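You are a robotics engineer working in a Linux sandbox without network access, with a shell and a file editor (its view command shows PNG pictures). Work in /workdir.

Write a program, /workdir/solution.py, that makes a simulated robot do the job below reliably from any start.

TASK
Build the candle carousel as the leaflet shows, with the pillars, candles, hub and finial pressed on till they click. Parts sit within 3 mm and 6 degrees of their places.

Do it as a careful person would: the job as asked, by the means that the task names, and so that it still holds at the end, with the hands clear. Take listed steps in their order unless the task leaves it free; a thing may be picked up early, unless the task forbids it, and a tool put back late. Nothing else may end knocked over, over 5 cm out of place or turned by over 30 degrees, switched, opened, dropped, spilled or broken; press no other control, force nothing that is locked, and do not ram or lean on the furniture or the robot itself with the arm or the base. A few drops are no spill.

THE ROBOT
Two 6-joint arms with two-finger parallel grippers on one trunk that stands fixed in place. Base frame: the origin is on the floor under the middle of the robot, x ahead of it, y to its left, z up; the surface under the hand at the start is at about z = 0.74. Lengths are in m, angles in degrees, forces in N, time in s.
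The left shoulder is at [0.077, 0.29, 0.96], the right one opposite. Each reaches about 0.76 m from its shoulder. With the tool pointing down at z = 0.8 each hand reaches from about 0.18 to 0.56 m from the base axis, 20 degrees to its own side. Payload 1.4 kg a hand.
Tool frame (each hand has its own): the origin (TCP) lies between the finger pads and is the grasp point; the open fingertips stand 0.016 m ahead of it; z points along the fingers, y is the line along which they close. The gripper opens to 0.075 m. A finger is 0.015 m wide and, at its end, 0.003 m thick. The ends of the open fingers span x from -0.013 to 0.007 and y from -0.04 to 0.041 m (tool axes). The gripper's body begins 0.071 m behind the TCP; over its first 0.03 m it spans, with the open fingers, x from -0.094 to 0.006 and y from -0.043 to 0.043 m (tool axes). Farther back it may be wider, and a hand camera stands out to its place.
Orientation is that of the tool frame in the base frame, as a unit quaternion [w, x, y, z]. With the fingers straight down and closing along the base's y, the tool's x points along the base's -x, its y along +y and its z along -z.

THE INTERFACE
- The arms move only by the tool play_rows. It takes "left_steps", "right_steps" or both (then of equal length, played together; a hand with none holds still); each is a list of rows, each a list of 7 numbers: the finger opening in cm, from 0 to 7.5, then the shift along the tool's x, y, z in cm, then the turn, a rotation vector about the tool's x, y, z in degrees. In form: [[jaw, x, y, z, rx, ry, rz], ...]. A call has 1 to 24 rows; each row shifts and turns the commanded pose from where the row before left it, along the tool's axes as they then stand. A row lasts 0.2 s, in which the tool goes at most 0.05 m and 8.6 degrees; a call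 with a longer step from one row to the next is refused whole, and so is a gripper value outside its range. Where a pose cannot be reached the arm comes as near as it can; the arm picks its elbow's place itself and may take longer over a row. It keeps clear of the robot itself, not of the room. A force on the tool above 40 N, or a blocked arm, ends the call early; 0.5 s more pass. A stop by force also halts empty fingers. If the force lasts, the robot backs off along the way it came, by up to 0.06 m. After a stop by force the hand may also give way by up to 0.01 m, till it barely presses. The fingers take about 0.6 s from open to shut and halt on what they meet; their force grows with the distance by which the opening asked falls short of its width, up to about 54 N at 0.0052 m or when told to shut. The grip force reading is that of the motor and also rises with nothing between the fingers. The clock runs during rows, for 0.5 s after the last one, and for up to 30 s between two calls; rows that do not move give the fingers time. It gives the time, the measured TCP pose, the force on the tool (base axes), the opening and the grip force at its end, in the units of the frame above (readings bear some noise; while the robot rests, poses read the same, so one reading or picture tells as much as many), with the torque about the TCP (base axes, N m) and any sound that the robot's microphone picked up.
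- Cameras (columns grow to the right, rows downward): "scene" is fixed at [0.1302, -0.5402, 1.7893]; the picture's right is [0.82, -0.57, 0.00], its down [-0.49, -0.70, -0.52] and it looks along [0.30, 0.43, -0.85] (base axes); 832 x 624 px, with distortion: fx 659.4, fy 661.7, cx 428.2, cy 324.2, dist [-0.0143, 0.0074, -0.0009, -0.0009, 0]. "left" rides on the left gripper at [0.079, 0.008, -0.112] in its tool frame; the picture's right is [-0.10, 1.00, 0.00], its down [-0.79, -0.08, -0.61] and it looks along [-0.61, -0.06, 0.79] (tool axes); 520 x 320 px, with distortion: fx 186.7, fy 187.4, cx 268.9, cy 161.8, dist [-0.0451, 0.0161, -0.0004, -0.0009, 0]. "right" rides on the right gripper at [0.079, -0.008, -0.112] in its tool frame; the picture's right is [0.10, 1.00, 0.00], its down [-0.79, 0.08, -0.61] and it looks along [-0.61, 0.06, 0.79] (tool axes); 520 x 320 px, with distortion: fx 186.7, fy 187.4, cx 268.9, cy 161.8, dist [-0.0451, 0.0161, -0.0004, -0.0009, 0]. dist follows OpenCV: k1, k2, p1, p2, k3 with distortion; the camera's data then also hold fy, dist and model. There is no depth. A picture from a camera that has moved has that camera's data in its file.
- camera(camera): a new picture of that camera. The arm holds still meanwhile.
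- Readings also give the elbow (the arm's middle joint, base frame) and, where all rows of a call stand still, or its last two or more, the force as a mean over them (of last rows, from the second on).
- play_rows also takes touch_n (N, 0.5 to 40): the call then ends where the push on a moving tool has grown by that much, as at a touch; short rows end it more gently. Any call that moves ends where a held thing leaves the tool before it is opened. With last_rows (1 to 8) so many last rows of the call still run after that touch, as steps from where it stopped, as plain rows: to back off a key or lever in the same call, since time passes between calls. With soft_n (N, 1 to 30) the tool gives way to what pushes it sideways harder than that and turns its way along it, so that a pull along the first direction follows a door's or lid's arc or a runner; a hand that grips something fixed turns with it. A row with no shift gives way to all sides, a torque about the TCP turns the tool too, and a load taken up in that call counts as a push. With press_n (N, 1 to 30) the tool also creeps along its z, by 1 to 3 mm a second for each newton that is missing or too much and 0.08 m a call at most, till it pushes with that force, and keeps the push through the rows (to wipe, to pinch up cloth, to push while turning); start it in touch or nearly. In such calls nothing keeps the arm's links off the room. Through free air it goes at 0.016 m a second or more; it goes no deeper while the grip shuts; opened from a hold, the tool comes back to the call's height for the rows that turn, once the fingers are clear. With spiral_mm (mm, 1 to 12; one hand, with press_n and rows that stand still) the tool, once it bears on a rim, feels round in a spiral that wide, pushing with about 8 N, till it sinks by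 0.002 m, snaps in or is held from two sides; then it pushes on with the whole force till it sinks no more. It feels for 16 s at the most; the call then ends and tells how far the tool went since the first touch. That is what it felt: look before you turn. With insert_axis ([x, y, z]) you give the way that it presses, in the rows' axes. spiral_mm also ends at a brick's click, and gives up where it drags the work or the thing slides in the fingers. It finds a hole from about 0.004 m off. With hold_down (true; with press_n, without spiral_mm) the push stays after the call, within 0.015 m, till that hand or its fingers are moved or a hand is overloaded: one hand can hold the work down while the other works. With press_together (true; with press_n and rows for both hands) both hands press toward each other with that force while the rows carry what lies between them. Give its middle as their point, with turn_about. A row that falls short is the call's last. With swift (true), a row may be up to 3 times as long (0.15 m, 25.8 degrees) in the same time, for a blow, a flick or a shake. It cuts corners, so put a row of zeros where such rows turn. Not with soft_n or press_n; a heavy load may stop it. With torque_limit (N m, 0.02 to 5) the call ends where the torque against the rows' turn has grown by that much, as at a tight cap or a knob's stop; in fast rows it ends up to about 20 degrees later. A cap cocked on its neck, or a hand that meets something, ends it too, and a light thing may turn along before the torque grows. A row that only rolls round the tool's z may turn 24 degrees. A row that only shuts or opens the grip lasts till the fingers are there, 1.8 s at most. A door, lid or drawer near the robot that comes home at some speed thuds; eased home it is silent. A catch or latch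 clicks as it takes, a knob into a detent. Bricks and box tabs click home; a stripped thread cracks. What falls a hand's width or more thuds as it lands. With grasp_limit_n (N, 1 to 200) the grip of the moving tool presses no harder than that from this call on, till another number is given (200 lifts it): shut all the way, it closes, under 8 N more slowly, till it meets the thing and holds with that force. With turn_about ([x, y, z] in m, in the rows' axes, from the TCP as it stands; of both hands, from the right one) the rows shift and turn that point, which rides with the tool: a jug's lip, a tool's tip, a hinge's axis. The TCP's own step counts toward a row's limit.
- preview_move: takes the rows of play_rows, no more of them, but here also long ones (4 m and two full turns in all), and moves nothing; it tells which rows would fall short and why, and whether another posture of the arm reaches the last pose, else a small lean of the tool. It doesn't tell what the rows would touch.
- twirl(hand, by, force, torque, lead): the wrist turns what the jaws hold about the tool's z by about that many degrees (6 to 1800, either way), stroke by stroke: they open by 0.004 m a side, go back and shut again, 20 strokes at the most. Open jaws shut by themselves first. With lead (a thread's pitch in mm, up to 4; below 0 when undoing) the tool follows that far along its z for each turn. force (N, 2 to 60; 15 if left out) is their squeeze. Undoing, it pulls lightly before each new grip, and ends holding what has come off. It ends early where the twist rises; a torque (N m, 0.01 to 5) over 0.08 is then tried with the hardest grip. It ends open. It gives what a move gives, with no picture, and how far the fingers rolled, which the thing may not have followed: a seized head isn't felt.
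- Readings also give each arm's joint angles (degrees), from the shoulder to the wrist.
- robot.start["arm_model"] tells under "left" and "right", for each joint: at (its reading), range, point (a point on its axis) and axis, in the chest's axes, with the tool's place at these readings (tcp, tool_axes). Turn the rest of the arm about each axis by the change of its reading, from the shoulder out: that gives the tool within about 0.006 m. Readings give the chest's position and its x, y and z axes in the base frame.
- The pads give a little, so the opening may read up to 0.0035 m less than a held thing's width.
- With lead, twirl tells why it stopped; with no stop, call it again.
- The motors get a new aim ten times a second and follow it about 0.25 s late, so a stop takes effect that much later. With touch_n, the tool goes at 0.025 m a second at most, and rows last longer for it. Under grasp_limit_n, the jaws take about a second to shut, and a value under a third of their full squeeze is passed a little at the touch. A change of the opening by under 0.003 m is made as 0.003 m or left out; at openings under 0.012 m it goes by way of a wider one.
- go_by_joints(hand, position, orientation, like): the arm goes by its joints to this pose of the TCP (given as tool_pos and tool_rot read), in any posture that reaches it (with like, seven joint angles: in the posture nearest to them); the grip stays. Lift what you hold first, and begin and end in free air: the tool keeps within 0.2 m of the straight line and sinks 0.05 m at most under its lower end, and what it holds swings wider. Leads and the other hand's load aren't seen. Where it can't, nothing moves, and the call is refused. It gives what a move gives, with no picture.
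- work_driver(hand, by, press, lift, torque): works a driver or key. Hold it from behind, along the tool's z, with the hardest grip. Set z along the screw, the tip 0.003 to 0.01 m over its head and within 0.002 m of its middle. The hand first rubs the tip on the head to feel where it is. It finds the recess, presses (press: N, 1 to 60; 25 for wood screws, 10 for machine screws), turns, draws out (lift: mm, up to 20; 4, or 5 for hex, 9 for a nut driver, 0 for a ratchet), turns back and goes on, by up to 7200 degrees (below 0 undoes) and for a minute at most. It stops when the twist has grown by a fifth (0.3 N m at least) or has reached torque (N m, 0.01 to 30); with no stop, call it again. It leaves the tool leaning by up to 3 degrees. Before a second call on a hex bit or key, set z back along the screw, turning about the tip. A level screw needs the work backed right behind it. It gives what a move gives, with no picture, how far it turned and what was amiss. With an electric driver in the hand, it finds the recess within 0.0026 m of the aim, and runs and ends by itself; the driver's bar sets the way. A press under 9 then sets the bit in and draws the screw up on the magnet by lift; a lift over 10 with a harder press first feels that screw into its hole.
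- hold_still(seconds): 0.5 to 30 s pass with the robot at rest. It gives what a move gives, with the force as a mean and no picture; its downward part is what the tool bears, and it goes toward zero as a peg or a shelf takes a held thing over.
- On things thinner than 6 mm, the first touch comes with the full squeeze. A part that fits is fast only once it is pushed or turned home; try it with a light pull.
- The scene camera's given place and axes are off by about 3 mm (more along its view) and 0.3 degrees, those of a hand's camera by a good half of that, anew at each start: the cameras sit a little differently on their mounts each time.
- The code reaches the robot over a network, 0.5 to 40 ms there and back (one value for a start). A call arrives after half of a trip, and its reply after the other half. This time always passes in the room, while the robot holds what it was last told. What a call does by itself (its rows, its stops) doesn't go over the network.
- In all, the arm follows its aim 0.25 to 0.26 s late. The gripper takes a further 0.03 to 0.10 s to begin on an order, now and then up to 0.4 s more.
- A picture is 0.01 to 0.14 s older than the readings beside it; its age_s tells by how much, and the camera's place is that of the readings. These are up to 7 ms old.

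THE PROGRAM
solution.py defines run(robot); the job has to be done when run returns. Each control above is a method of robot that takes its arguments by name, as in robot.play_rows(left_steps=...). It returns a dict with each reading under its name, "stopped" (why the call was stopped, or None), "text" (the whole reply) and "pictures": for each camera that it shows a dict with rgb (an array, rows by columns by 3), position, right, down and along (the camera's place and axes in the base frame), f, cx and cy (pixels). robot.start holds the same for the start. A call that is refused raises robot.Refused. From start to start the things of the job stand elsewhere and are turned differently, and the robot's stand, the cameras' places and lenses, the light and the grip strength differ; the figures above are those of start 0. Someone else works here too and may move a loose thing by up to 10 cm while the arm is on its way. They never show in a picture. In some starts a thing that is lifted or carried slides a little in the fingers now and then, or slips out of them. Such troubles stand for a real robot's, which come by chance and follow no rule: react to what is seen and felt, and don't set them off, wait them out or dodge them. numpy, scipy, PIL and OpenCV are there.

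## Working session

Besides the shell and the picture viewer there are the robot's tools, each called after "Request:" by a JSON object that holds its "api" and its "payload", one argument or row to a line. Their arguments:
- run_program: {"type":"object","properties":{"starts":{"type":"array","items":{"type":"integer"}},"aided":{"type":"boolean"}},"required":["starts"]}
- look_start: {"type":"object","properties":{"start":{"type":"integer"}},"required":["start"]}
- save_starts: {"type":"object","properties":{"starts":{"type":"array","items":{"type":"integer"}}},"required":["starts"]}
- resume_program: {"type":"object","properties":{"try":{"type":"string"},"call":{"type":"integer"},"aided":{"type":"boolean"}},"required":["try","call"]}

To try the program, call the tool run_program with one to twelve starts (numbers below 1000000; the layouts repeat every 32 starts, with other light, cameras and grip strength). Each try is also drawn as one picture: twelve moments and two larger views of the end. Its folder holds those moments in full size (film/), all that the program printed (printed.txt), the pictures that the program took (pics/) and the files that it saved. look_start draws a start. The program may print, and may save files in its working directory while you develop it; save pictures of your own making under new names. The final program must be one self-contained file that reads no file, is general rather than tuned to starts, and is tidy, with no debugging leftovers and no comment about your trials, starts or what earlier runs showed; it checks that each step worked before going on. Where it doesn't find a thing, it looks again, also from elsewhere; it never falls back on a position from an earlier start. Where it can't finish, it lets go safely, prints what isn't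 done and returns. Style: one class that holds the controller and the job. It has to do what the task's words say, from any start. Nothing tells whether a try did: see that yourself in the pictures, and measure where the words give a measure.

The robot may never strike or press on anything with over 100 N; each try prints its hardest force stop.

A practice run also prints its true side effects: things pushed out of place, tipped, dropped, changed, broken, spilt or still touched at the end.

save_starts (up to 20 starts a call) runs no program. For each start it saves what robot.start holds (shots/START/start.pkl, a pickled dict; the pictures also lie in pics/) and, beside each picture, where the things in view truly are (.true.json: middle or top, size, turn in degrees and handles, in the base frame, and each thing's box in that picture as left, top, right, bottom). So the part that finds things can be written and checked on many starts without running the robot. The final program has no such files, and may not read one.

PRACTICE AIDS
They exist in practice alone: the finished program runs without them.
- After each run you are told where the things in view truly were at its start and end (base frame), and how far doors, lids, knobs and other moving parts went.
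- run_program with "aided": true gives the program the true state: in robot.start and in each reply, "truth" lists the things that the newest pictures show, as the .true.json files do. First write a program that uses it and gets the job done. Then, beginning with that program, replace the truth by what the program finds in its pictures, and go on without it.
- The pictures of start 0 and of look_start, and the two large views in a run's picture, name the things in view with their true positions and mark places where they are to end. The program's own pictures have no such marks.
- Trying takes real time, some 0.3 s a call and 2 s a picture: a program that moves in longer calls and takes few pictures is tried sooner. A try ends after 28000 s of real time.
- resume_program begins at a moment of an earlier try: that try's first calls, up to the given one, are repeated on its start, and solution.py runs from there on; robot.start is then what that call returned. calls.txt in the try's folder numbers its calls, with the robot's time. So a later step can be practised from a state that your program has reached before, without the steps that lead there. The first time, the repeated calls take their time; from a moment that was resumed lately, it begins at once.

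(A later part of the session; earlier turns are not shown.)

```bash
cd /workdir && cat src/g_find.py && sed -n 1,110p src/f_control.py
```

```text
    # ------------------------------------------------------------ finding things

    def note(self, *a): pass

    def measure_table(self, view):
        """Widen the table's known bounds to where the picture shows its top."""
        x, y = np.mgrid[0.1:1.1:0.005, -0.8:0.95:0.005]
        grid = np.stack([x, y, np.full_like(x, TABLE_Z)], -1)
        pixels = project(view, grid)
        green = (sample(SHARES[colour_codes(view), TABLE], pixels) > 0.95) & in_picture(view, pixels)
        inner = grid[green & (green.sum(0) > 20) & (green.sum(1) > 20)[:, None]][:, :2]
        self.table = np.array([np.vstack([self.table[:1], inner]).min(0), np.vstack([self.table[1:], inner]).max(0)])
        return view

    def perches(self, kind):
        """Whether things of this kind may lie on top of others."""
        return kind in PERCHING or kind in self.fallen

    def suppose(self, thing, T, holder=None):
        """Take a loose thing to be about there: in a holder, on the bare table, or perched on something."""
        if holder is not None:
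            if holder.shape is None:
                return self.assume(thing, T, holder, 2.5 * IN_HAND, apply(inv(T), holder.T[:3, 3]))
            return self.assume(thing, T, holder, spread(0.5, 2, 0.3, 5), TIPS.get(thing.kind, np.zeros(3)))
        if self.perches(thing.kind) and self.gaps(thing, T).min() < 6 * MM:
            return self.assume(thing, T, None, spread(6, 8, 5))
        flat = thing.kind in FLAT and tilt_of(T) < DEG
        self.assume(thing, T, None, spread(6, 0, 0, 8) if flat else spread(6, 1.5, 0.5, 8))

    def gaps(self, thing, T):
        """How far points of a thing in this pose are from the other things."""
        points = apply(T, SURFACES[thing.kind][0])
        return np.min([np.ones(len(points))] + [
            distance(other.shape, apply(inv(other.T), points)) for other in self.things if other is not thing
            and np.linalg.norm(other.T[:3, 3] - T[:3, 3]) < 2 * (other.shape.radius + thing.shape.radius)], 0)

    def topples(self, thing, T):
        """Whether nothing would keep a thing in this pose."""
        points = apply(T, SURFACES[thing.kind][0])
        borne = points[np.minimum(points[:, 2] - TABLE_Z, self.gaps(thing, T)) < 8 * MM] - apply(T, thing.shape.centre)
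        return not len(borne) or (borne @ about(Z, ALL_ROUND)[:, 0].T).max(0).min() < -10 * MM

    def sight(self, canvas, T, holder, size):
        """Fit the probe to the picture from this pose on, and tell how well a patch of that size bears it out."""
        probe = self.probe
        self.suppose(probe, T, holder)
        share, count = agreement(self.fit(canvas.view, [probe], [probe], (4, 3, 2, 1.5))[0])
        (gain,), (seen,), (area,), hits = *colour_fit(canvas, probe.kind, probe.T[None]), share * count
        self.tried.append((probe.kind, share, count, gain / area, gain/max(seen,size,1), area, holder is not None, probe.T))
        middle = apply(probe.T, probe.shape.centre)[:2]
        if (middle < self.table[0] - 20 * MM).any() or middle[1] > self.table[1, 1] + 20 * MM:
            return Sighting()
        if count < 12 or gain < (0.05 * seen if holder else max(0.25 * seen, 0.2 * area)):
            return Sighting()
        share += 0.6 * max(gain / max(area, size) - 0.45, 0)
        if holder is None:
            share *= (1 - 2 * (self.gaps(probe, probe.T) < -2.5 * MM).mean()) * (1 - 0.3 * self.topples(probe, probe.T))
        return Sighting(max(share, 0) ** 2 * gain, share, probe.T, holder, size, hits)

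    def best_sighting(self, canvas, poses, holder, size):
        """The best that can be made of some guessed poses."""
        kind, best, tried = self.probe.kind, Sighting(), []
        gains, _, areas = colour_fit(canvas, kind, np.array(poses))
        for k in np.argsort(-gains):
            poor = gains[k] < max((0.05 if holder else 0.2) * areas[k], 0.7 * gains.max())
            if poor or len(tried) >= 10 or best.share > 1.05 and kind not in self.fallen:
                break
            if not any(alike(kind, poses[k], other) for other in tried):
                best = max(best, self.sight(canvas, poses[k], holder, size))
                tried += [poses[k], self.probe.T]
        if best.share < 0.3:
            return best
        rivals = [best.T @ spin(turn * DEG) for turn in TURNS.get(kind, ())]
        if kind == "vane" and kind in self.fallen and holder is None and canvas.view.camera is not self.scene:
            rivals.append(turned_over(best.T))
        return max([best] + [self.sight(canvas, rival, holder, size) for rival in rivals])

    def sockets(self, kind, ignored=None):
        """The free holes for things of a kind in the holders that they come in."""
        places = [Place(holder, at, SOCKET_DEPTHS[kind]) for name, at in SOCKETS.get(kind, []) for holder in self.things
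                  if holder.kind == name]
        taken = [thing.T[:3, 3] for thing in self.things if thing.parent is not None and thing is not ignored]
        return [place for place in places if all(np.linalg.norm(place.T[:3, 3] - point) > 8 * MM for point in taken)]

    def sightings(self, canvas, kind):
        """Things of one kind that a picture shows, in holders and lying about, as long as more turn up."""
        self.probe.kind, self.probe.shape, fresh = kind, SHAPES[kind], True
        sockets = [([place.T], place.host, 0) for place in self.sockets(kind)]
        sockets += [([seat.T], seat.host, 0) for seat in self.vacant(kind) if seat in self.served]
        rests = RESTS[kind] + FALLS.get(kind, []) * (kind in self.fallen)
        while fresh:
            fresh, patches = False, ((guesses(canvas, kind, rests, self.perches(kind), blob, self.rng), None, len(blob))
                                     for blob in blobs(canvas, kind))
            for batches in (sockets, patches):
                least = 0.7 if kind in PERCHING else 0.6
                for one in sorted((self.best_sighting(canvas, *batch) for batch in batches), key=lambda s: -s.share):
                    if one.share > least and self.sight(canvas, one.T, one.holder, one.size).share > least:
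                        fresh = batches is patches
                        paint(canvas, [self.probe])
                        yield one

    def check_built(self, view):
        """Notice when a picture shows that the rotor has spun or that a built-in part has left its seat."""
        built = [thing for thing in self.built() if thing.parent is thing.seat.host]
        if not built or not shows(view, self.first("base"), 0.4):
            return
        rotor, hub = self.first("turntable"), self.first("hub")
        for kinds in (POKES, ("tree",) if hub.seat else ()):
            marks, before = [thing for thing in built if thing.kind in kinds], rotor.anchor
            share, count = agreement(view.cache["found"], *marks) if marks else (1, 0)
            if count > 15 and share < 0.35:
                self.jostle(rotor)
                self.find_spin(view, rotor, math.pi, 0.3 * count + 5, None if kinds is POKES else marks)
                if kinds is not POKES:
                    hub.anchor = inv(rotor.anchor) @ before @ hub.anchor
                self.align(view)
        for thing in built:
            share, count = agreement(view.cache["found"], thing)
            caged = thing.kind in ("tree", "pillar") and self.first("yoke").seat
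            if count > 25 and share < 0.2 and len(self.riders(thing)) == 1 and not caged:
                others = [other for other in self.things if other is not thing] + self.robot_parts
                (gain,), _, (area,) = colour_fit(make_canvas(view, others, self.table), thing.kind, thing.T[None])
                self.note("GONE?", thing.kind, "%.2f/%d %.2f" % (share, count, gain / area), thing.T[:3, 3] / MM)
                if gain < -0.3 * area:
                    self.lose(thing)

    def resettle(self, view, thing, sighting):
        """Take a thing, with what is built onto it, to be where it has been sighted."""
        if not alike(thing.kind, sighting.T, thing.T):
            self.restless.add(thing)
            self.rates.pop(thing, None)
        self.suppose(thing, nearest_turn(sighting.T, thing.T, SYMMETRY.get(thing.kind)), sighting.holder)
        self.homes.add((thing.kind, round(thing.anchor[0, 3], 2)))
        self.learn(*self.fit(view, [thing], [thing], (2, 1.5))[1])
        for part in self.built() if thing.kind == "base" else ():
            self.pin(part, part.seat)
        for printed in self.loose() if thing.kind == "leaflet" else ():
            behind, beside, _ = apply(inv(thing.T), printed.T[:3, 3])
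            if behind > 0.02 and abs(beside) < 0.23:
                self.things.remove(printed)

    def review(self, view, suspect=None):
        """Search a picture for what is missing or not where it should be, and for a suspect that may have fallen."""
        self.check_built(view)
        suspect = suspect if suspect and suspect.kind in self.fallen else None
        shares = {o.thing: agreement([o]) for o in view.cache.get("found", ())}
        doubted = {thing: share for thing, (share, count) in shares.items()
                   if thing in self.loose() and count >= 12 and (share < 0.6 or thing is suspect)}
        if not doubted and len(self.things) == len(self.kit):
            return
        self.things = [thing for thing in self.things if thing not in doubted]
        canvas = make_canvas(view, self.things + self.robot_parts, self.table)
        for kind in KIT:
            unsure = []
            for thing in (thing for thing in doubted if thing.kind == kind):
                (gain,), (seen,), (area,) = colour_fit(canvas, kind, thing.T[None])
                self.note("DOUBT", kind, "%.2f/%d" % shares[thing], "%.2f %.2f" % (gain / area, seen / area), thing.T[:3, 3] / MM)
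                if seen < 0.3 * area and gain > -0.15 * area:
                    self.things.append(thing)
                    paint(canvas, [thing])
                elif gain > -0.15 * area:
                    unsure.append(thing)
            missing = [thing for thing in self.kit if thing.kind == kind and thing not in self.things + unsure]
            sightings = self.sightings(canvas, kind)
            while missing + unsure and (sighting := next(sightings, None)):
                middle = apply(sighting.T, SHAPES[kind].centre)
                near = [one for one in unsure if np.linalg.norm(apply(one.T, one.shape.centre) - middle) < 30 * MM]
                for thing in (near or missing or sorted(unsure, key=doubted.get) * bool(sighting.share > 0.9))[:1]:
                    self.note("SIGHT", kind, "%.2f" % sighting.share, "was %.2f" % doubted[thing] if thing in doubted else "new", sighting.T[:3, 3] / MM, bool(sighting.holder), gap(thing.T, sighting.T)[:3] / MM if thing in doubted else "")
                    better = thing in missing or sighting.share > doubted[thing] + 0.3
                    if better or not alike(kind, sighting.T, thing.T):
                        self.resettle(view, thing, sighting)
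                    thing.seat = next((seat for seat in self.vacant(kind) if seat.host is sighting.holder
                                       and np.linalg.norm(gap(seat.T, thing.T)[:3]) < seat.depth - 3 * MM), None)
                    self.things.append(thing)
                    (missing if thing in missing else unsure).remove(thing)
            self.things += unsure
            paint(canvas, unsure)

    def watch(self):
        """Measure how fast those vanes turn that keep moving by themselves."""
        before, seen, rates = {vane: vane.T for vane in self.adrift()}, self.time, {}
        if before:
            self.pause(4 if self.surveyed else 0.5)
            view, most = self.picture(), 3 * (self.time - seen)
            for vane, T in before.items():
                self.pick(view, vane, crept(vane.anchor, np.r_[0, np.arange(-most, most, 1.2)] * DEG), 3)
                rates[vane] = yaw_of(vane.T @ inv(T)) / (self.time - seen)
        self.rates = {vane: rate for vane, rate in rates.items() if abs(rate) > 0.8 * DEG}
        self.restless = set(self.rates)

    def straying(self, T, angle):
        """For what share of its way a vane that creeps round so far is off the table or out of the hands' reach."""
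        points = crept(T, np.linspace(0, angle, 16))[:, :2, 3]
        reach = np.min([np.linalg.norm(points - arm.foot[:2], axis=1) for arm in self.arms], 0)
        return np.mean((reach > 0.71) | ((points < self.table[0]) | (points > self.table[1])).any(1))

    def loose(self, kind=None):
        """The known things, of some kind or of all, that are neither built in nor held."""
        return [thing for thing in self.things if kind in (None, thing.kind) and thing.seat is None
                and all(thing is not arm.load for arm in self.arms)]

    def vantage(self, arm, point, distance, floor=0.0, along=Z):
        """A clear pose above some height from which the arm's camera sees a point, best along a line."""
        count, camera = 1500, arm.camera.local
        tools = pose(R=hand_axes(self.rng.uniform(-math.pi, math.pi, count), self.rng.uniform(-0.4, 1.1, count)))
        aims = tools[:, :3, :3] @ camera[:3, :3] @ unit(np.array([0, -0.35, 1]))
        lengths = distance * self.rng.uniform(0.8, 1.5, count)
        tools[:, :3, 3] = point - lengths[:, None] * aims - tools[:, :3, :3] @ camera[:3, 3]
        q, slack = joints_for(arm, tools)
        costs = 5 * lengths - 2 * np.abs(aims @ along) + 0.5 * np.abs(q - arm.joints) @ LEVERS
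        balls, solids = hand_balls(arm.jaw), self.solids()
        screens = [(thing.shape, thing.T) for thing in self.things + self.robot_parts
                   if thing.parent is not arm.hand]
        for k in np.argsort(costs):
            if (slack[k] > 8 * DEG and apply(tools[k], balls[:, :3])[:, 2].min() > floor
                    and self.room(arm, q[k:k + 1], balls, solids)[0] > 25 * MM
                    and cast(screens, point - lengths[k] * aims[k], aims[k:k + 1])[0][0] > 0.8 * lengths[k]):
                return tools[k]
        raise Trouble(f"the {arm.name} camera cannot see there")

    def survey(self):
        """Find the kit with the fixed camera, then with the hands' cameras, which also sets the arms right."""
        self.surveyed = True
        for arm in self.arms:
            self.park(arm)
        self.review(self.measure_table(self.look()))
        for arm in self.arms:
            for x, y in SURVEY:
                point = np.array([self.table[0, 0] + x, -SIDE[arm.name] * y, TABLE_Z])
                self.travel(arm, self.vantage(arm, point, 0.36, 0.97))
                self.review(self.look(arm))
            self.park(arm)
        for kind in KIT:
            if kind in ("leaflet", "base") or kind in SEATS:
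                self.search(kind, 6 if kind != "base" else 20)
        self.setbacks = 0

    def search(self, kind, views):
        """Look for the missing things of a kind near where they were last, and from elsewhere."""
        for count in range(views):
            missing = [thing for thing in self.kit if thing.kind == kind and thing not in self.things]
            if not missing:
                return
            point = np.r_[self.rng.uniform(self.table[0] + 0.05, np.minimum(self.table[1], 0.8) - 0.08), TABLE_Z]
            if missing[0].T[2, 3] > 0 and count % 3 != 2 and count < 9:
                point[:2] = missing[0].T[:2, 3] + self.rng.normal(0, 0.015 * count, 2)
            arm = self.arms[int(point[1] < self.rng.uniform(-0.1, 0.15))]
            self.note("SEARCH", kind, point / MM, arm.name)
            try:
                self.engage(arm, WIDE)
                self.travel(arm, self.vantage(arm, point, *((0.25, 0.86) if kind in PERCHING else (0.36, 0.97))))
                self.review(self.look(arm))
            except Trouble:
                self.review(self.look())
        self.setbacks += views // 5
from e_body import *
# ---------------------------------------------------------------- the controller and the job

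TOUCHING = np.array([20, 20, 7.5])     # force readings that the joints' friction does not explain
MOST_LEAD = 0.228                    # of the command over the tool, beyond which the arm counts as blocked
SHUTTING = 6.0                       # seconds in which wide jaws come down and close gently on a vane
POKE, REGRIP = 60 * DEG, 4.0     # the rotor's turn by one poke, and the cost of gripping anew
SURVEY = ((0.22, 0.12), (0.1, 0.1), (0.12, 0.44), (0.36, 0.42))     # from the table's near edge and to the side
KIT = {"leaflet": 1, "base": 1, "tray": 1, "rack": 1, "yoke": 1, "turntable": 1, "block": 1, "hub": 1, "pillar": 3,
       "candle": 3, "vane": 6, "tree": 3, "finial": 1}


class Trouble(Exception):
    """A step that did not work as planned."""


@dataclass(eq=False)
class Arm:
    name: str
    foot: np.ndarray
    hand: Frame                 # anchored at the reading
    camera: Frame
    fingers: list
    command: np.ndarray
    jaw: float = WIDE
    opening: float = WIDE
    joints: np.ndarray = None
    force: np.ndarray = None
    load: Frame = None
    wish: Place = None          # where the load is to go


@dataclass(order=True)
class Sighting:
    """A pose that a picture suggests for a thing, with the share of its edges that are seen there."""
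    merit: float = 0
    share: float = 0
    T: np.ndarray = field(default=None, compare=False)
    holder: Frame = field(default=None, compare=False)
    size: int = field(default=0, compare=False)
    hits: float = field(default=0, compare=False)


@dataclass
class Station:
    """A place for a part after a turn of the rotor, with the cost and the tool's pose there by arm and grip."""
    place: Place
    turn: float
    penalty: float
    costs: np.ndarray
    tools: np.ndarray


@dataclass(eq=False)
class Move:
    """One carry of a part to a place, after a turn of the rotor, or a touch with a fingertip.

    `hold` is the tool's pose: for a carry in the part's frame, for a touch in the room.
    """
    cost: float = np.inf
    part: Frame = None
    arm: Arm = None
    grip: Grip = None
    hold: np.ndarray = None
    place: Place = None
    turn: float = 0.0

    def __lt__(self, other):
        return self.cost < other.cost


class Carousel:
    """Finds the kit's parts, builds the carousel from them and checks each step."""

    def __init__(self, robot):
        self.robot = robot
        self.state, self.covariance, self.used = np.zeros(330), np.zeros((330, 330)), 0
        self.things, self.robot_parts, self.snaps, self.pops = [], [], 0, 0
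        self.arms = [self.make_arm(name, robot.start) for name in HANDS]
        self.scene = self.track(Frame(camera_pose(robot.start["pictures"]["scene"])), spread(3, 0.3, 4))
        self.casts = {name: table_colour(picture["rgb"]) for name, picture in robot.start["pictures"].items()}
        self.kit = [Frame(pose(), None, kind, SHAPES[kind]) for kind, count in KIT.items() for _ in range(count)]
        self.table, self.rng = np.array([(0.35, -0.5), (0.8, 0.6)]), np.random.default_rng(0)
        self.tried = []
        self.probe, self.fallen, self.restless, self.served, self.homes = Frame(pose()), set(), set(), set(), set()
        self.pressings, self.patience, self.setbacks, self.attempt, self.failures = {}, 40, 0, pose(), []
        self.surveyed, self.inspected, self.time, self.rates = False, False, robot.start["t"], {}
        self.seats = {kind: [Place(self.first(host), at, depth, force) for at in poses]
                      for kind, (host, poses, depth, force) in SEATS.items()}
        self.read(robot.start)

    def first(self, kind):
        return next(thing for thing in self.kit if thing.kind == kind)

    def riders(self, thing):
        """The thing and the known things that move with it."""
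        return [rider for rider in self.things if any(frame is thing for frame, _, _ in lineage(rider))]

    def other(self, arm):
        return self.arms[1 - self.arms.index(arm)]

    def make_arm(self, name, start):
        reading = tool_pose(start, name)
        hand = self.track(Frame(reading), ARM_SPREAD)
        hand.error[6:10] = SAG
        camera = self.track(Frame(inv(reading) @ camera_pose(start["pictures"][name]), hand), spread(1.8, 0.2))
        fingers = [Frame(pose(), hand, "finger", shape) for shape in FINGER_SHAPES]
        self.robot_parts += fingers + [Frame(pose(), hand, "palm", PALM_SHAPE)]
        foot = np.add(start["chest position"], start["arm_model"][name]["point"][0])
        return Arm(name, foot, hand, camera, fingers, reading)
```

```bash
cd /workdir && sed -n 110,360p src/f_control.py
```

```text
        return Arm(name, foot, hand, camera, fingers, reading)

    # ------------------------------------------------------------ the joint estimate

    def track(self, frame, deviations):
        """Let the frame's error start afresh at zero with these standard deviations."""
        if not len(frame.rows):
            frame.rows = np.arange(self.used, self.used + len(deviations))
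            frame.error, frame.basis = self.state[self.used:self.used + len(deviations)], np.eye(6, len(deviations))
            self.used += len(deviations)
        frame.error[:] = self.covariance[frame.rows] = self.covariance[:, frame.rows] = 0
        self.loosen(frame, deviations)
        return frame

    def loosen(self, frame, deviations):
        self.covariance[frame.rows, frame.rows] += deviations ** 2

    def assume(self, thing, T, parent, deviations, pivot=None):
        """Take the thing to have pose T and to move with that parent; it may be turned about its pivot."""
        thing.parent, thing.anchor = parent, T if parent is None else inv(parent.T) @ T
        self.track(thing, deviations)
        thing.basis[:3, 3:] = skew(thing.anchor[:3, :3] @ (thing.shape.centre if pivot is None else pivot))

    def doubt(self, frame):
        """Standard deviations of the frame's pose in its parent."""
        return np.sqrt(np.diag(frame.basis @ self.covariance[np.ix_(frame.rows, frame.rows)] @ frame.basis.T))

    def fit(self, view, wanted, free, reaches, prior=None):
        """Move the free frames till the wanted things' outlines lie on the picture's edges.

        Returns the outlines, and the rows and information with which `learn` narrows the covariance.
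        """
        rows = np.concatenate([frame.rows for frame in free])
        prior = self.state.copy() if prior is None else prior
        spread_of, found, information = self.covariance[np.ix_(rows, rows)], [], np.zeros((len(rows), len(rows)))
        for stage, reach in enumerate(reaches):
            if stage % 2 == 0:
                found = outlines(view, wanted, self.things + self.robot_parts, reach=reach)
            for _ in range(2 if found else 0):
                rates, offsets, trust = edge_equations(found, free, reach)
                drift = (self.state - prior)[rows]
                offsets = offsets + rates @ drift
                for scale in (reach, 0.5 * reach, max(0.6, 0.3 * reach)):
                    weight = trust / (1 + ((offsets - rates @ drift) / scale) ** 2) ** 2 / max(1, reach / 2) ** 2
                    information = rates.T @ (rates * weight[:, None])
                    gain = np.linalg.solve(np.eye(len(rows)) + information @ spread_of, rates.T @ (weight * offsets))
                    drift = spread_of @ gain
                self.state[:] = prior + self.covariance[:, rows] @ gain
        for outline in found:
            match(outline, 1.5)
        return found, (rows, information)

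    def learn(self, rows, information):
        columns = self.covariance[:, rows]
        self.covariance -= columns @ np.linalg.solve(np.eye(len(rows)) + information @ columns[rows],
                                                     information) @ columns.T
        self.covariance = (self.covariance + self.covariance.T) / 2

    # ------------------------------------------------------------ moving

    def read(self, reply):
        """Take over the time and the readings of both arms."""
        self.rates = {vane: rate for vane, rate in self.rates.items() if vane in self.adrift()}
        self.creep(reply["t"] - self.time)
        self.time = reply["t"]
        for arm in self.arms:
            joints = np.delete(reply[arm.name + "_joint angles"], 2) * DEG
            if arm.joints is not None:
                rows, kept = arm.hand.rows[-6:], math.exp(-np.linalg.norm(joints - arm.joints) / (25 * DEG))
                self.state[rows] *= kept
                self.covariance[rows] *= kept
                self.covariance[:, rows] *= kept
                self.covariance[rows, rows] += (1 - kept ** 2) * SLACK ** 2
            arm.joints, arm.opening, arm.force = joints, reply[arm.name + "_opening"], reply[arm.name + "_ft_force"]
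            arm.hand.anchor, arm.hand.basis = tool_pose(reply, arm.name), error_basis(arm, joints)
            for finger, sign in zip(arm.fingers, (1, -1)):
                finger.anchor = pose(sign * arm.opening / 2 * Y)

    def adrift(self):
        """The vanes on the table that have moved lately and may go on creeping."""
        return [vane for vane in self.loose("vane") if vane in self.restless and not vane.parent]

    def creep(self, seconds):
        """Take the creeping vanes to go on for so long."""
        for vane, rate in self.rates.items():
            vane.anchor = crept(vane.anchor, rate * seconds)

    def play(self, arm, targets, firm=False, **options):
        """Command the tool through these poses, one row each where they are near enough.

        Tells whether the arm could follow; a stop by force is a trouble unless the move is meant to be firm.
        """
        targets = [T for start, end in zip([arm.command, *targets], targets) for T in line(start, end, 0.048)]
        for first in range(0, len(targets), 24):
            rows, command = [], arm.command
            for T in targets[first:first + 24]:
                step = inv(command) @ T
                row = np.r_[100 * arm.jaw, 100 * step[:3, 3], rotvec(step[:3, :3]) / DEG].round(2)
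                command = command @ pose(row[1:4] / 100, rot(row[4:] * DEG))
                rows.append(row.tolist())
            try:
                reply = self.robot.play_rows(**{arm.name + "_steps": rows}, **options)
            except self.robot.Refused as refusal:
                raise Trouble(f"a move was refused: {refusal}") from refusal
            self.read(reply)
            heard = "".join(reply["text"].split("heard:")[1:])
            self.snaps += heard.count("snap") + heard.count("click")
            self.pops += heard.count("pop")
            held_up = reply["stopped"] or "out of reach" in reply["text"]
            arm.command = arm.hand.anchor if held_up else command
            if arm.load and arm.opening < EMPTY:
                raise Trouble(f"the {arm.load.kind} slipped out")
            if reply["stopped"] and not firm:
                raise Trouble(f"the {arm.name} arm was stopped")
            if held_up:
                return False
        return True

    def pause(self, seconds):
        self.read(self.robot.hold_still(seconds=seconds))

    def glide(self, arm, goal, stride=0.012, **options):
        """Move the tool straight to a true pose."""
        return self.play(arm, line(arm.command, reading_for(arm, goal), stride), **options)

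    def set_jaw(self, arm, jaw, **options):
        arm.jaw = min(jaw, WIDE)
        self.play(arm, [arm.command], firm=True, **options)

    def settle(self, arm, goal, across, along):
        """Creep to a true pose despite friction, unless something is in the way."""
        for _ in range(6):
            miss = gap(arm.hand.T, goal)
            if np.linalg.norm(miss[:2]) < across and abs(miss[2]) < along or (np.abs(arm.force) > TOUCHING).any():
                break
            self.play(arm, line(arm.command, nudged(arm.command, miss * (1, 1, 0.8, 0.5, 0.5, 0.5)), 0.006))

    def rotor(self):
        """The built-in things that turn with the turntable."""
        return [thing for thing in self.riders(self.first("turntable")) if thing.seat]

    def turning(self, turn):
        """The motion of the rotor when it is turned so far."""
        axle = self.seats["turntable"][0].T
        return axle @ spin(turn) @ inv(axle)

    def solids(self, ignored=None, turn=0.0):
        """What an arm has to keep clear of, also as it would stand after a turn of the rotor."""
        rotor, motion = self.rotor() if turn else (), self.turning(turn)
        return [(TRUNK, pose())] + [(thing.shape, motion @ thing.T if thing in rotor else thing.T)
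                                    for thing in self.things if thing is not ignored]

    def room(self, arm, q, balls, solids):
        """The arm's clearance from the solids and from the other arm in each of these postures."""
        other = self.other(arm)
        centres, radii = body_balls(arm, q, balls)
        theirs, their_radii = body_balls(other, other.joints[None], BULK)
        ours, our_radii = body_balls(arm, q, BULK)
        apart = np.linalg.norm(ours[:, :, None] - theirs[0], axis=-1) - our_radii[:, None] - their_radii
        return np.minimum(clearance(centres, radii, solids), apart.min((1, 2)))

    def route(self, arm, goal):
        """A clear way to a true pose, as postures with their clearances."""
        balls = np.vstack([hand_balls(arm.opening), load_balls(arm.load)]) if arm.load else hand_balls(arm.jaw)
        solids, start = self.solids(arm.load), arm.hand.T
        (first, last), (_, slack) = joints_for(arm, np.array([start, goal]))
        if slack < -3 * DEG:
            raise Trouble(f"out of the {arm.name} arm's reach")
        ends = self.room(arm, np.array([first, last]), balls, solids)
        for batch, plans in enumerate(via_postures(arm, start, goal, self.rng)):
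            paths = [posture_path(arm, [first, *vias, last]) for vias in plans]
            rooms = np.split(self.room(arm, np.vstack([q for q, _ in paths]), balls, solids),
                             np.cumsum([len(q) for q, _ in paths])[:-1])
            options = []
            for (q, travelled), room in zip(paths, rooms):
                away = np.maximum(np.array([travelled, travelled[-1] - travelled]) - 0.06, 0)
                needed = (np.minimum(ends - 2 * MM, 0.8 * ends)[:, None] + 0.15 * away).min(0)
                if (room >= np.minimum(needed, (14 - batch) * MM)).all():
                    tight = max((np.minimum(needed, 28 * MM) - room).max(), 0) / MM
                    options.append(((np.diff(travelled) / stride_for(room[1:])).sum() + 2 * tight, q, travelled, room))
            if options:
                return min(options, key=lambda option: option[0])[1:]
        raise Trouble(f"no clear way for the {arm.name} arm")

    def travel(self, arm, goal):
        """Move to a true pose around whatever stands in the way, slowly where there is little room."""
        for _ in range(3):
            q, travelled, room = self.route(arm, goal)
            stride = np.minimum(stride_for(room), 0.012 + 0.4 * np.minimum(travelled, travelled[-1] - travelled))
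            clock = np.r_[0, np.cumsum(np.diff(travelled) / np.minimum(stride[1:], stride[:-1]))]
            ticks = np.linspace(0, clock[-1], math.ceil(clock[-1] + 0.01) + 1)[1:]
            q = np.stack([np.interp(ticks, clock, column) for column in q.T], 1)
            if self.play(arm, list(reading_for(arm, linkage(arm, q)[2]))):
                lag = gap(arm.command, arm.hand.anchor)
                if np.linalg.norm(lag[:3]) > 25 * MM:
                    self.glide(arm, raised(arm.hand.T, HOVER), firm=True)
                    raise Trouble(f"the {arm.name} arm has met something")
                arm.command = nudged(arm.command, lag * (0.3, 0.3, 0.45, 0.3, 0.3, 0.3))
                return
            if np.linalg.norm(gap(arm.hand.T, goal) * (1, 1, 1, 0.1, 0.1, 0.1)) < 15 * MM:
                return
        raise Trouble(f"the {arm.name} arm falls short")

    def park(self, arm):
        if np.abs(arm.joints - PARKED).max() > 10 * DEG:
            self.travel(arm, linkage(arm, PARKED)[2])

    # ------------------------------------------------------------ looking

    def picture(self, arm=None):
        name, camera = (arm.name, arm.camera) if arm else ("scene", self.scene)
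        return make_view(self.robot.camera(camera=name)["pictures"][name], camera, self.casts[name])

    def look(self, arm=None):
        return self.align(self.picture(arm))

    def align(self, view):
        """Bring the estimate into line with a picture."""
        arm, prior = next((arm for arm in self.arms if arm.camera is view.camera), None), self.state.copy()
        wanted = self.things + (arm.fingers if arm and not arm.load else [])
        free = list({frame: 0 for end in wanted + [view.camera] for frame, _, _ in lineage(end) if len(frame.rows)})
        for thing in self.things:
            self.loosen(thing, spread(4, 0, 0, 2) if thing in self.adrift() else spread(0.1, 0.05, 0.03))
        unsure = self.doubt(arm.hand)[3:].max() / DEG if arm else 0
        if unsure > 0.6:
            fixed = [thing for thing in wanted if thing.parent is not arm.hand and thing not in self.adrift()]
            turn = best_turn(view, outlines(view, fixed, self.things + self.robot_parts, 6, 8), min(6, 2.5 * unsure))
            nudge = gap(arm.hand.T, view.T @ pose(R=rot(turn)) @ inv(arm.camera.local))
            pull = self.covariance[:, arm.hand.rows] @ arm.hand.basis.T
            self.state += pull @ np.linalg.solve(arm.hand.basis @ pull[arm.hand.rows], nudge)
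        found, evidence = self.fit(view, wanted, free, (6, 4, 3, 2, 1.5) if unsure > 0.6 else (4, 3, 2, 1.5), prior)
        self.learn(*evidence)
        view.cache["found"] = found
        return view

    def pick(self, view, thing, anchors, bias=0, marks=None):
        """Give a thing the anchor at which a picture shows most edges of the marks, by default of all that it bears."""
        merits = []
        for thing.anchor in anchors:
            found = outlines(view, marks or self.riders(thing), self.things + self.robot_parts)
            for outline in found:
                match(outline, 2)
            merits.append(sum((o.trust * np.exp(-(o.offsets / 2.5) ** 2) - 0.3).sum() for o in found))
        merits[0] += bias
        thing.anchor = anchors[np.argmax(merits)]
        self.note("pick", thing.kind, gap(anchors[0], thing.anchor) / np.repeat([MM, DEG], 3), bias, int(max(merits) - merits[0]), int(max(merits) - np.median(merits)))

    def find_spin(self, view, thing, most, bias=0, marks=None):
        """Spin a thing by the angle up to `most` that fits a picture best."""
        self.pick(view, thing, thing.anchor @ spin(np.r_[0, np.arange(-most, most + 0.01, 3 * DEG)]), bias, marks)
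        self.loosen(thing, spread(0, 0, 0, 3))
```

```bash
cd /workdir && sed -n 1,330p src/i_job.py
```

```text
    # ------------------------------------------------------------ handling

    def engage(self, arm, jaw):
        """Get the other arm out of the way and choose this one's opening."""
        self.park(self.other(arm))
        arm.jaw = jaw

    def close_in(self, move, jaw):
        """Bring the open jaws close to a part and look at it, following it if it has moved."""
        arm, part = move.arm, move.part
        self.engage(arm, jaw)
        for _ in range(2):
            expected = part.T
            self.travel(arm, backed(expected @ move.hold))
            view = self.look(arm)
            self.review(view, part)
            self.note("confirm", part.kind, "%.2f/%d" % agreement(view.cache["found"], part), part in self.things, gap(expected, part.T)[:3] / MM, gap(expected, part.T)[3:] / DEG)
            if part in self.loose() and belies(view, part) and belies(self.align(view), part):
                self.lose(part)
            if part not in self.things or np.isinf(self.rate(arm, part.T @ move.hold, jaw, self.solids(part), ease=1)):
                raise Trouble(f"the {part.kind} lies otherwise than expected")
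            if alike(part.kind, expected, part.T):
                break

    def lose(self, part):
        """Forget where a part is, so that it is looked for anew, lying in any way."""
        self.assume(part, part.T, None, FIRM)
        self.things = [thing for thing in self.things if thing is not part]
        self.fallen.add(part.kind)
        part.seat = None

    def grasp(self, move):
        """Take hold of a part, if it lies as the move expects."""
        arm, part = move.arm, move.part
        self.attempt = part.T @ move.hold
        self.close_in(move, move.grip.opening or JAWS[part.kind])
        self.glide(arm, part.T @ move.hold, 0.008)
        self.look(arm)
        self.settle(arm, part.T @ move.hold, 1 * MM, 1.2 * MM)
        if np.linalg.norm(gap(arm.hand.T, part.T @ move.hold)[:3]) > 4 * MM:
            self.note("kept", gap(arm.hand.T, part.T @ move.hold)[:3] / MM, arm.force)
            self.glide(arm, backed(arm.hand.T))
            raise Trouble(f"something keeps the jaws from the {part.kind}")
        self.shut(move)

    def shut(self, move):
        """Shut the jaws on a part. Where they come askew: gently at first, and hard once it is off its support."""
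        arm, part, grip, jaw = move.arm, move.part, move.grip, move.arm.jaw
        point = apply(move.hold @ inv(grip.hold), grip.point)
        held = inv(arm.hand.T) @ part.T @ grip.hold @ inv((grip.becomes or grip).hold)
        if grip.becomes or grip.askew:
            self.set_jaw(arm, 0, grasp_limit_n=GENTLE)
            self.note("gentle", round(arm.opening / MM, 1))
            self.play(arm, [raised(arm.command, 8 * MM)], firm=True)
        self.set_jaw(arm, 0, grasp_limit_n=200)
        self.note("shut", round(arm.opening / MM, 1), round((grip.width or 0) / MM, 1), gap(part.T @ move.hold, arm.hand.T)[:3] / MM)
        misfit = abs(arm.opening + PAD_GIVE - grip.width) if grip.width else 0
        if arm.opening < EMPTY or misfit > (5 if grip.askew else 3.5) * MM:
            self.let_go(arm, jaw)
            if not part.seat:
                self.lose(part)
            raise Trouble(f"the jaws missed the {part.kind}")
        axis = long_axis(part.kind, held)
        R = swing(unit(Y - axis * axis[1]), Y) @ held[:3, :3]
        if part.kind == "vane" and arm.opening < SQUARE:
            face = R[:, np.abs(R[1]).argmax()]
            R = swing(face * np.sign(face[1]), Y) @ R
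        doubt = IN_HAND * (1 + grip.askew) + (part.kind == "yoke") * np.r_[0, 0, 0, 3 * DEG * np.abs(R[:, 2])]
        doubt += spread(1, 6) * (grip.width is None)
        self.assume(part, arm.hand.T @ pose(apply(held, point) * (1, 0, 1) - R @ point, R), arm.hand, doubt, point)
        arm.load = part

    def let_go(self, arm, jaw):
        arm.load = None
        self.set_jaw(arm, jaw)
        self.glide(arm, backed(arm.hand.T))

    def check_load(self, arm, view):
        """Find what the hand holds anew if a picture shows that it has slid. Tells whether it has stayed put."""
        part, before, doubt = arm.load, arm.load.local, self.doubt(arm.load)
        self.check_built(self.align(view))
        self.note("load", "%.2f/%d" % agreement(view.cache["found"], part))
        if not shows(view, part, 0.5):
            slides = self.rng.normal(0, np.maximum(SLIDE, 2 * doubt), (4000, 6)) * self.rng.uniform(0.2, 1, (4000, 1))
            hits, best = math.prod(agreement(view.cache["found"], part)), None
            self.things.remove(part)
            canvas = make_canvas(view, self.things + self.robot_parts, self.table)
            self.probe.kind, self.probe.shape = part.kind, part.shape
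            sightings = [self.sight(canvas, part.T @ spin(turn * DEG), arm.hand, 0)
                         for turn in ((0, -8, 8, -16, 16) if part.kind == "yoke" else (0,))]
            sightings.append(self.best_sighting(canvas, arm.hand.T @ nudged(pose(), slides) @ before, arm.hand, 0))
            self.things.append(part)
            self.note("SLID?", "%.0f" % hits, *["%.2f/%.0f" % (one.share, one.hits) for one in sightings])
            for sighting in sightings:
                if sighting.share > 0.4 and sighting.hits > (1.25 * hits + 8) * (1 if sighting.share > 0.6 else 1.5):
                    best = nearest_turn(sighting.T, part.T, SYMMETRY.get(part.kind))
                hits = max(hits, sighting.hits * (sighting.share > 0.4))
            if best is not None:
                self.assume(part, best, arm.hand, IN_HAND, apply(inv(best), arm.hand.T[:3, 3]))
                self.align(view)
                self.note("SLID", gap(before, part.local)[:3] / MM, gap(before, part.local)[3:] / DEG)
        change = gap(before, part.local)
        return np.linalg.norm(change[:3]) < 4 * MM and np.linalg.norm(change[3:]) < 5 * DEG

    def carrying(self, arm, T, near):
        """The tool's pose, close to `near`, that gives the load pose T or one that is as good."""
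        return nearest_turn(T, near @ arm.load.local, KEYED.get(arm.load.kind)) @ inv(arm.load.local)

    def bear(self, arm, tool, force):
        """The command that presses the load down with this force while the tool is at that pose."""
        return straining(arm, tool, apply(tool, arm.load.local[:3, 3]), force)

    def descend(self, arm, tool, depth):
        """Lower the load in small steps to so far past the pose of its first touch. Returns how deep it got.

        Above the mouth the steps centre the load; below it they bear down a notch harder whenever it sticks.
        """
        tip, notch = apply(arm.load.local, TIPS.get(arm.load.kind, np.zeros(3))), 3.5 * MM / softness(arm, arm.joints)
        lag, centring, sinking, force, height = gap(arm.hand.anchor, arm.command)[:3], np.zeros(3), 0.0, 0.0, np.inf
        most = 1.3 if tool[2, 3] > TABLE_Z + YOKE_TOP + 30 * MM else 2.7
        trace = []
        for count in range(28):
            miss = apply(arm.hand.T, tip) - apply(tool, tip)
            sank, height, aside = height - miss[2], miss[2], miss * (1, 1, 0)
            stuck, astray = sank < 0.6 * MM, aside - within(aside, 1.2 * MM)
            trace.append("%.1f,%.1f,%.1f/%.1f" % (*(miss / MM), force))
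            if height < -depth or stuck and (force > most or height < min(2 * MM - depth, -SUNK)):
                break
            if height > 3.5 * MM and count > 13:
                self.note("way", *trace)
                raise Trouble(f"something is in the way of the {arm.load.kind}")
            step = 3.5 * MM if 3 * MM - depth < height < -4 * MM or height > 9 * MM else 2 * MM
            if height > 2.5 * MM:
                waiting = np.linalg.norm(aside) > 1.2 * MM and height < 6 * MM and count < 10
                centring = within(centring - 0.7 * aside, 10 * MM)
                sinking = min(sinking + (stuck and not waiting) * 1.5 * MM, 9 * MM)
                step = 0 if waiting else step - min(np.linalg.norm(aside) / 2, 1 * MM)
            else:
                centring = within(centring - 0.6 * astray, 10 * MM)
                force = force + notch if stuck else force / 2 if sank > 1.2 * MM else force
            goal = pose(lag + centring - sinking * Z) @ self.bear(arm, raised(tool, height - step), force)
            if not self.play(arm, line(arm.command, goal, 0.008)):
                raise Trouble(f"the {arm.name} arm falls short")
        self.note("down", len(trace), *[t for t in trace if float(t.split(",")[2].split("/")[0]) < 3.5])
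        return -height

    def enter(self, arm, mouth, near, depth, dabs):
        """Bring the load to the pose at which it first touches, and dab about there till it sinks in."""
        expected, host = mouth.T, mouth.host
        for count, aim in enumerate(SEARCH[:dabs]):
            self.glide(arm, self.carrying(arm, raised(mouth.T, 13 * MM), near), 0.006)
            if count % 3 == 1:
                self.review(self.look())
            view = self.picture(arm)
            if count and host in self.rotor() and arm.load.kind in POKES:
                self.find_spin(view, self.first("turntable"), math.pi / len(SYMMETRY[host.kind]), 5)
            self.check_load(arm, view)
            if not self.stays(mouth, expected, 12 * MM):
                raise Trouble(f"the place for the {arm.load.kind} has moved")
            tool = pose(aim) @ self.carrying(arm, mouth.T, near)
            if self.descend(arm, tool, depth) > SUNK:
                return
            self.pull(arm, raised(tool, 16 * MM))
            self.jostle(host)
            self.loosen(arm.load, IN_HAND / 2)
        raise Trouble(f"the {arm.load.kind} would not go in")

    def stays(self, place, T, tolerance):
        """Whether a place is still about there."""
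        return (place.host is None or place.host in self.things) and np.linalg.norm(gap(place.T, T)[:3]) < tolerance

    def pull(self, arm, tool):
        """Raise the load to this pose of the tool against friction."""
        for force in (0.7, 1.5, 3):
            self.play(arm, line(arm.command, self.bear(arm, tool, -force), 0.015))
            if arm.hand.T[2, 3] > tool[2, 3] - 1.5 * MM:
                break

    def jostle(self, thing):
        """Allow for what a touch does to the thing and to those that bear it."""
        while thing is not None:
            self.loosen(thing, PLAY.get(thing.kind, FIRM) if thing.play is None else thing.play)
            thing = thing.parent

    def push_home(self, arm, place, near, forces):
        """Press the load straight down onto its seat with these forces. Tells whether it has clicked."""
        offset = arm.load.T[:3, 3] - place.T[:3, 3]
        point = place.T[:3, 3] + within(offset * (1, 1, 0), 1 * MM) + offset * Z
        upright = self.carrying(arm, pose(point, place.T[:3, :3]), near)
        self.note("home", offset / MM, gap(upright, arm.hand.T)[3:] / DEG, "soft %.1f" % (softness(arm, arm.joints) / MM))
        clicked = self.press(arm, upright, point, forces)
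        self.jostle(place.host)
        return clicked and place.clicks

    def press(self, arm, tool, point, forces):
        """Bear down at a point with one force after the other, till a click is heard. Tells whether it is."""
        snaps = self.snaps
        for force in np.minimum(forces, min(28, MOST_LEAD / softness(arm, arm.joints))):
            up, down = (np.linspace(1, force, min(most, round(force / step) + 2))[1:]
                        for most, step in ((14, 1.5), (9, 2.5)))
            course = np.r_[up, force, force, down[-2::-1], 0.5 if force < 6 else -0.7]
            self.play(arm, list(straining(arm, tool, point, course)), firm=True)
            self.note("push", round(force, 1), gap(tool, arm.hand.T)[:3] / MM, self.snaps - snaps)
            if self.snaps > snaps:
                return True
        return False

    def pin(self, part, place):
        """Take a part to stand on the axis of its place; its height stays to be measured."""
        seen = inv(place.T) @ part.T
        play = PLAY.get(part.kind, FIRM) if part.play is None else part.play
        self.assume(part, raised(nearest_turn(place.T, part.T, KEYED.get(part.kind)), seen[2, 3]), place.host,
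                    np.maximum(play, spread(0, 0, 1.5, 2)), TIPS.get(part.kind, np.zeros(3)))

    def release(self, arm, place, clicked):
        """Let go of the load, and count it as built in if it has clicked or is seen to stand in a seat."""
        part, seating = arm.load, place in self.seats[arm.load.kind]
        if place.host is None:
            self.suppose(part, nearest_turn(place.T, part.T, KEYED.get(part.kind)))
            self.restless.add(part)
        else:
            self.pin(part, place)
        if place in self.seats["yoke"]:
            self.first("turntable").play = GUIDED
            self.pin(self.first("turntable"), self.seats["turntable"][0])
        self.let_go(arm, arm.opening + JAW_PLAY)
        view = self.picture(arm)
        if place.host is not None and place.height(part) > PROUD:
            self.note("high", round(place.height(part) / MM, 1))
            self.pick(view, part, pose(np.outer(np.linspace(-place.height(part), 0, 5), Z)) @ part.anchor)
        if place in self.seats["turntable"] + self.seats["hub"]:
            self.find_spin(view, part, math.pi / len(SYMMETRY[part.kind]))
        self.align(view)
        self.note("RELEASED", part.kind, "%.2f/%d" % agreement(view.cache["found"], part), (inv(place.T) @ part.T)[:3, 3] / MM, "tilt %.1f" % (tilt_of(inv(place.T) @ part.T) / DEG))
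        highest = place.depth - 3 * MM if self.pressings.get(part, 0) < 2 else 3 * MM
        part.seat = place if seating and (clicked or shows(view, part, 0.3) and place.height(part) < highest) else None
        if seating:
            self.served.add(place)
        if part.seat and part not in self.pressings:
            sure = clicked and place.height(part) < 1.6 * MM
            self.pressings[part], self.setbacks = TRUST[part.kind] if sure and place.clicks else 0, 0
        if not part.seat and not shows(view, part, 0.3):
            self.lose(part)
        self.review(view)

    def deliver(self, arm, wish=None):
        """Put the load at the place wished for, or else wherever it can be gripped anew."""
        for _ in range(4):
            place, near = self.destination(arm, wish)
            if wish and place.host is not wish.host:
                self.failures.append(self.attempt)
            self.attempt = near
            mouths = [Place(place.host, raised(place.at, place.depth))]
            if place in self.seats["yoke"]:
                rod = self.first("turntable")
                mouths.insert(0, Place(rod, inv(rod.T) @ pose(apply(rod.T, ROD_TOP), place.T[:3, :3])))
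            expected = mouths[0].T
            self.travel(arm, self.carrying(arm, raised(expected, 25 * MM), near))
            self.loosen(arm.load, IN_HAND)
            steady = self.check_load(arm, self.picture(arm))
            self.review(self.look())
            if steady and self.stays(mouths[0], expected, 8 * MM):
                break
        clicked = False
        if place.host is None:
            self.glide(arm, self.carrying(arm, raised(place.T, 4 * MM), near), 0.006)
            self.play(arm, line(arm.command, self.bear(arm, self.carrying(arm, place.T, near), 1), 0.003))
        else:
            for mouth in mouths:
                self.enter(arm, mouth, near, place.depth - 2.7 * MM, 12 if place in self.seats[arm.load.kind] else 6)
            clicked = self.push_home(arm, place, near, place.forces)
        self.release(arm, place, clicked)

    def lift(self, arm, grip):
        """Raise the load off the table. Unless the jaws' gap has made sure what it is, a picture has to."""
        part, start = arm.load, arm.hand.T
        sure = grip.width is not None or part.kind == "vane" and BAR < arm.opening < EDGEWISE
        self.glide(arm, raised(start, HOVER if sure else HOVER / 2), 0.008)
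        for eye in (arm, None):
            view = self.picture(eye)
            self.check_load(arm, view)
            share, count = agreement(view.cache["found"], part)
            if sure or (shows(view, part, 0.35) if eye else share > 0.6 and count > 20):
                return
        self.glide(arm, raised(start, -6 * MM), 0.005)
        self.let_go(arm, arm.opening + JAW_PLAY)
        self.lose(part)
        raise Trouble(f"the jaws do not seem to hold the {part.kind}")

    def draw_out(self, arm, holder):
        """Rock the load up out of its hole, and see that it has not wedged there and taken the holder along."""
        part, start, beat = arm.load, arm.hand.T, np.arange(1, 25)
        upright = pose(part.T[:3, 3], swing(part.T[:3, 2], Z) @ part.T[:3, :3])
        for rock in (1.2 * DEG, 2.5 * DEG, 4 * DEG):
            rocking = rock * np.c_[np.cos(beat), np.sin(beat)] * np.minimum(np.minimum(beat, 24 - beat) / 3, 1)[:, None]
            tools = nudged(upright, np.c_[np.outer(beat * 0.8 * MM, Z), rocking, 0 * beat]) @ inv(part.local)
            self.play(arm, [self.bear(arm, tool, -1) for tool in tools])
            self.pull(arm, raised(tools[-1], 12 * MM))
            self.jostle(holder)
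            view = self.look(arm)
            share, count = agreement(view.cache["found"], *self.riders(holder))
            self.note("DRAWN", holder.kind, "%.2f/%d" % (share, count), gap(start, arm.hand.T)[:3] / MM, gap(tools[-1], arm.hand.T)[3:] / DEG)
            if share > 0.4 or count < 25:
                return
            self.glide(arm, start, 0.005)
        self.suppose(part, part.T, holder)
        self.let_go(arm, JAWS[part.kind])
        raise Trouble(f"the {part.kind} sticks in the {holder.kind}")

    def take(self, move):
        """Grasp a part and bring it clear of what it stands in or lies on."""
        self.note("MOVE", move.part.kind, move.arm.name, "cost %.1f" % move.cost, "from", move.part.T[:3, 3] / MM, "to", move.place and (move.place.host.kind if move.place.host else "table", move.place.T[:3, 3] / MM), "grip", move.grip.point / MM, move.grip.hold[:3, 2].round(2), "askew" * move.grip.askew, "turns" * bool(move.grip.becomes), move.grip.opening or "", move.grip.hold[:3, 1].round(2))
        arm, holder = move.arm, move.part.parent
        self.pressings.pop(move.part, None)
        self.grasp(move)
        arm.wish = move.place
        if holder is None:
            self.lift(arm, move.grip)
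        else:
            self.draw_out(arm, holder)
            self.glide(arm, raised(arm.hand.T, HOVER / 2), 0.008)

    def rake(self, arm, vane):
        """Swing a vane's bar round with the foot of the pillar in the hand."""
        pillar, way = arm.load, self.sweep(vane)
        poses, solids = (RAKES[:, None] @ spin(np.arange(72) * 5 * DEG)).reshape(-1, 4, 4), self.solids(pillar)
        costs = sum(self.rate(arm, T @ poses @ inv(pillar.local), JAWS["pillar"], solids, ease=1) for T in way[::3])
        self.note("RAKE", vane.T[:3, 3] / MM, "cost %.1f" % costs.min(), (way[0] @ poses[costs.argmin()])[:3, 2].round(2))
        if np.isinf(costs.min()):
            raise Trouble("the pillar does not reach behind the vane")
```

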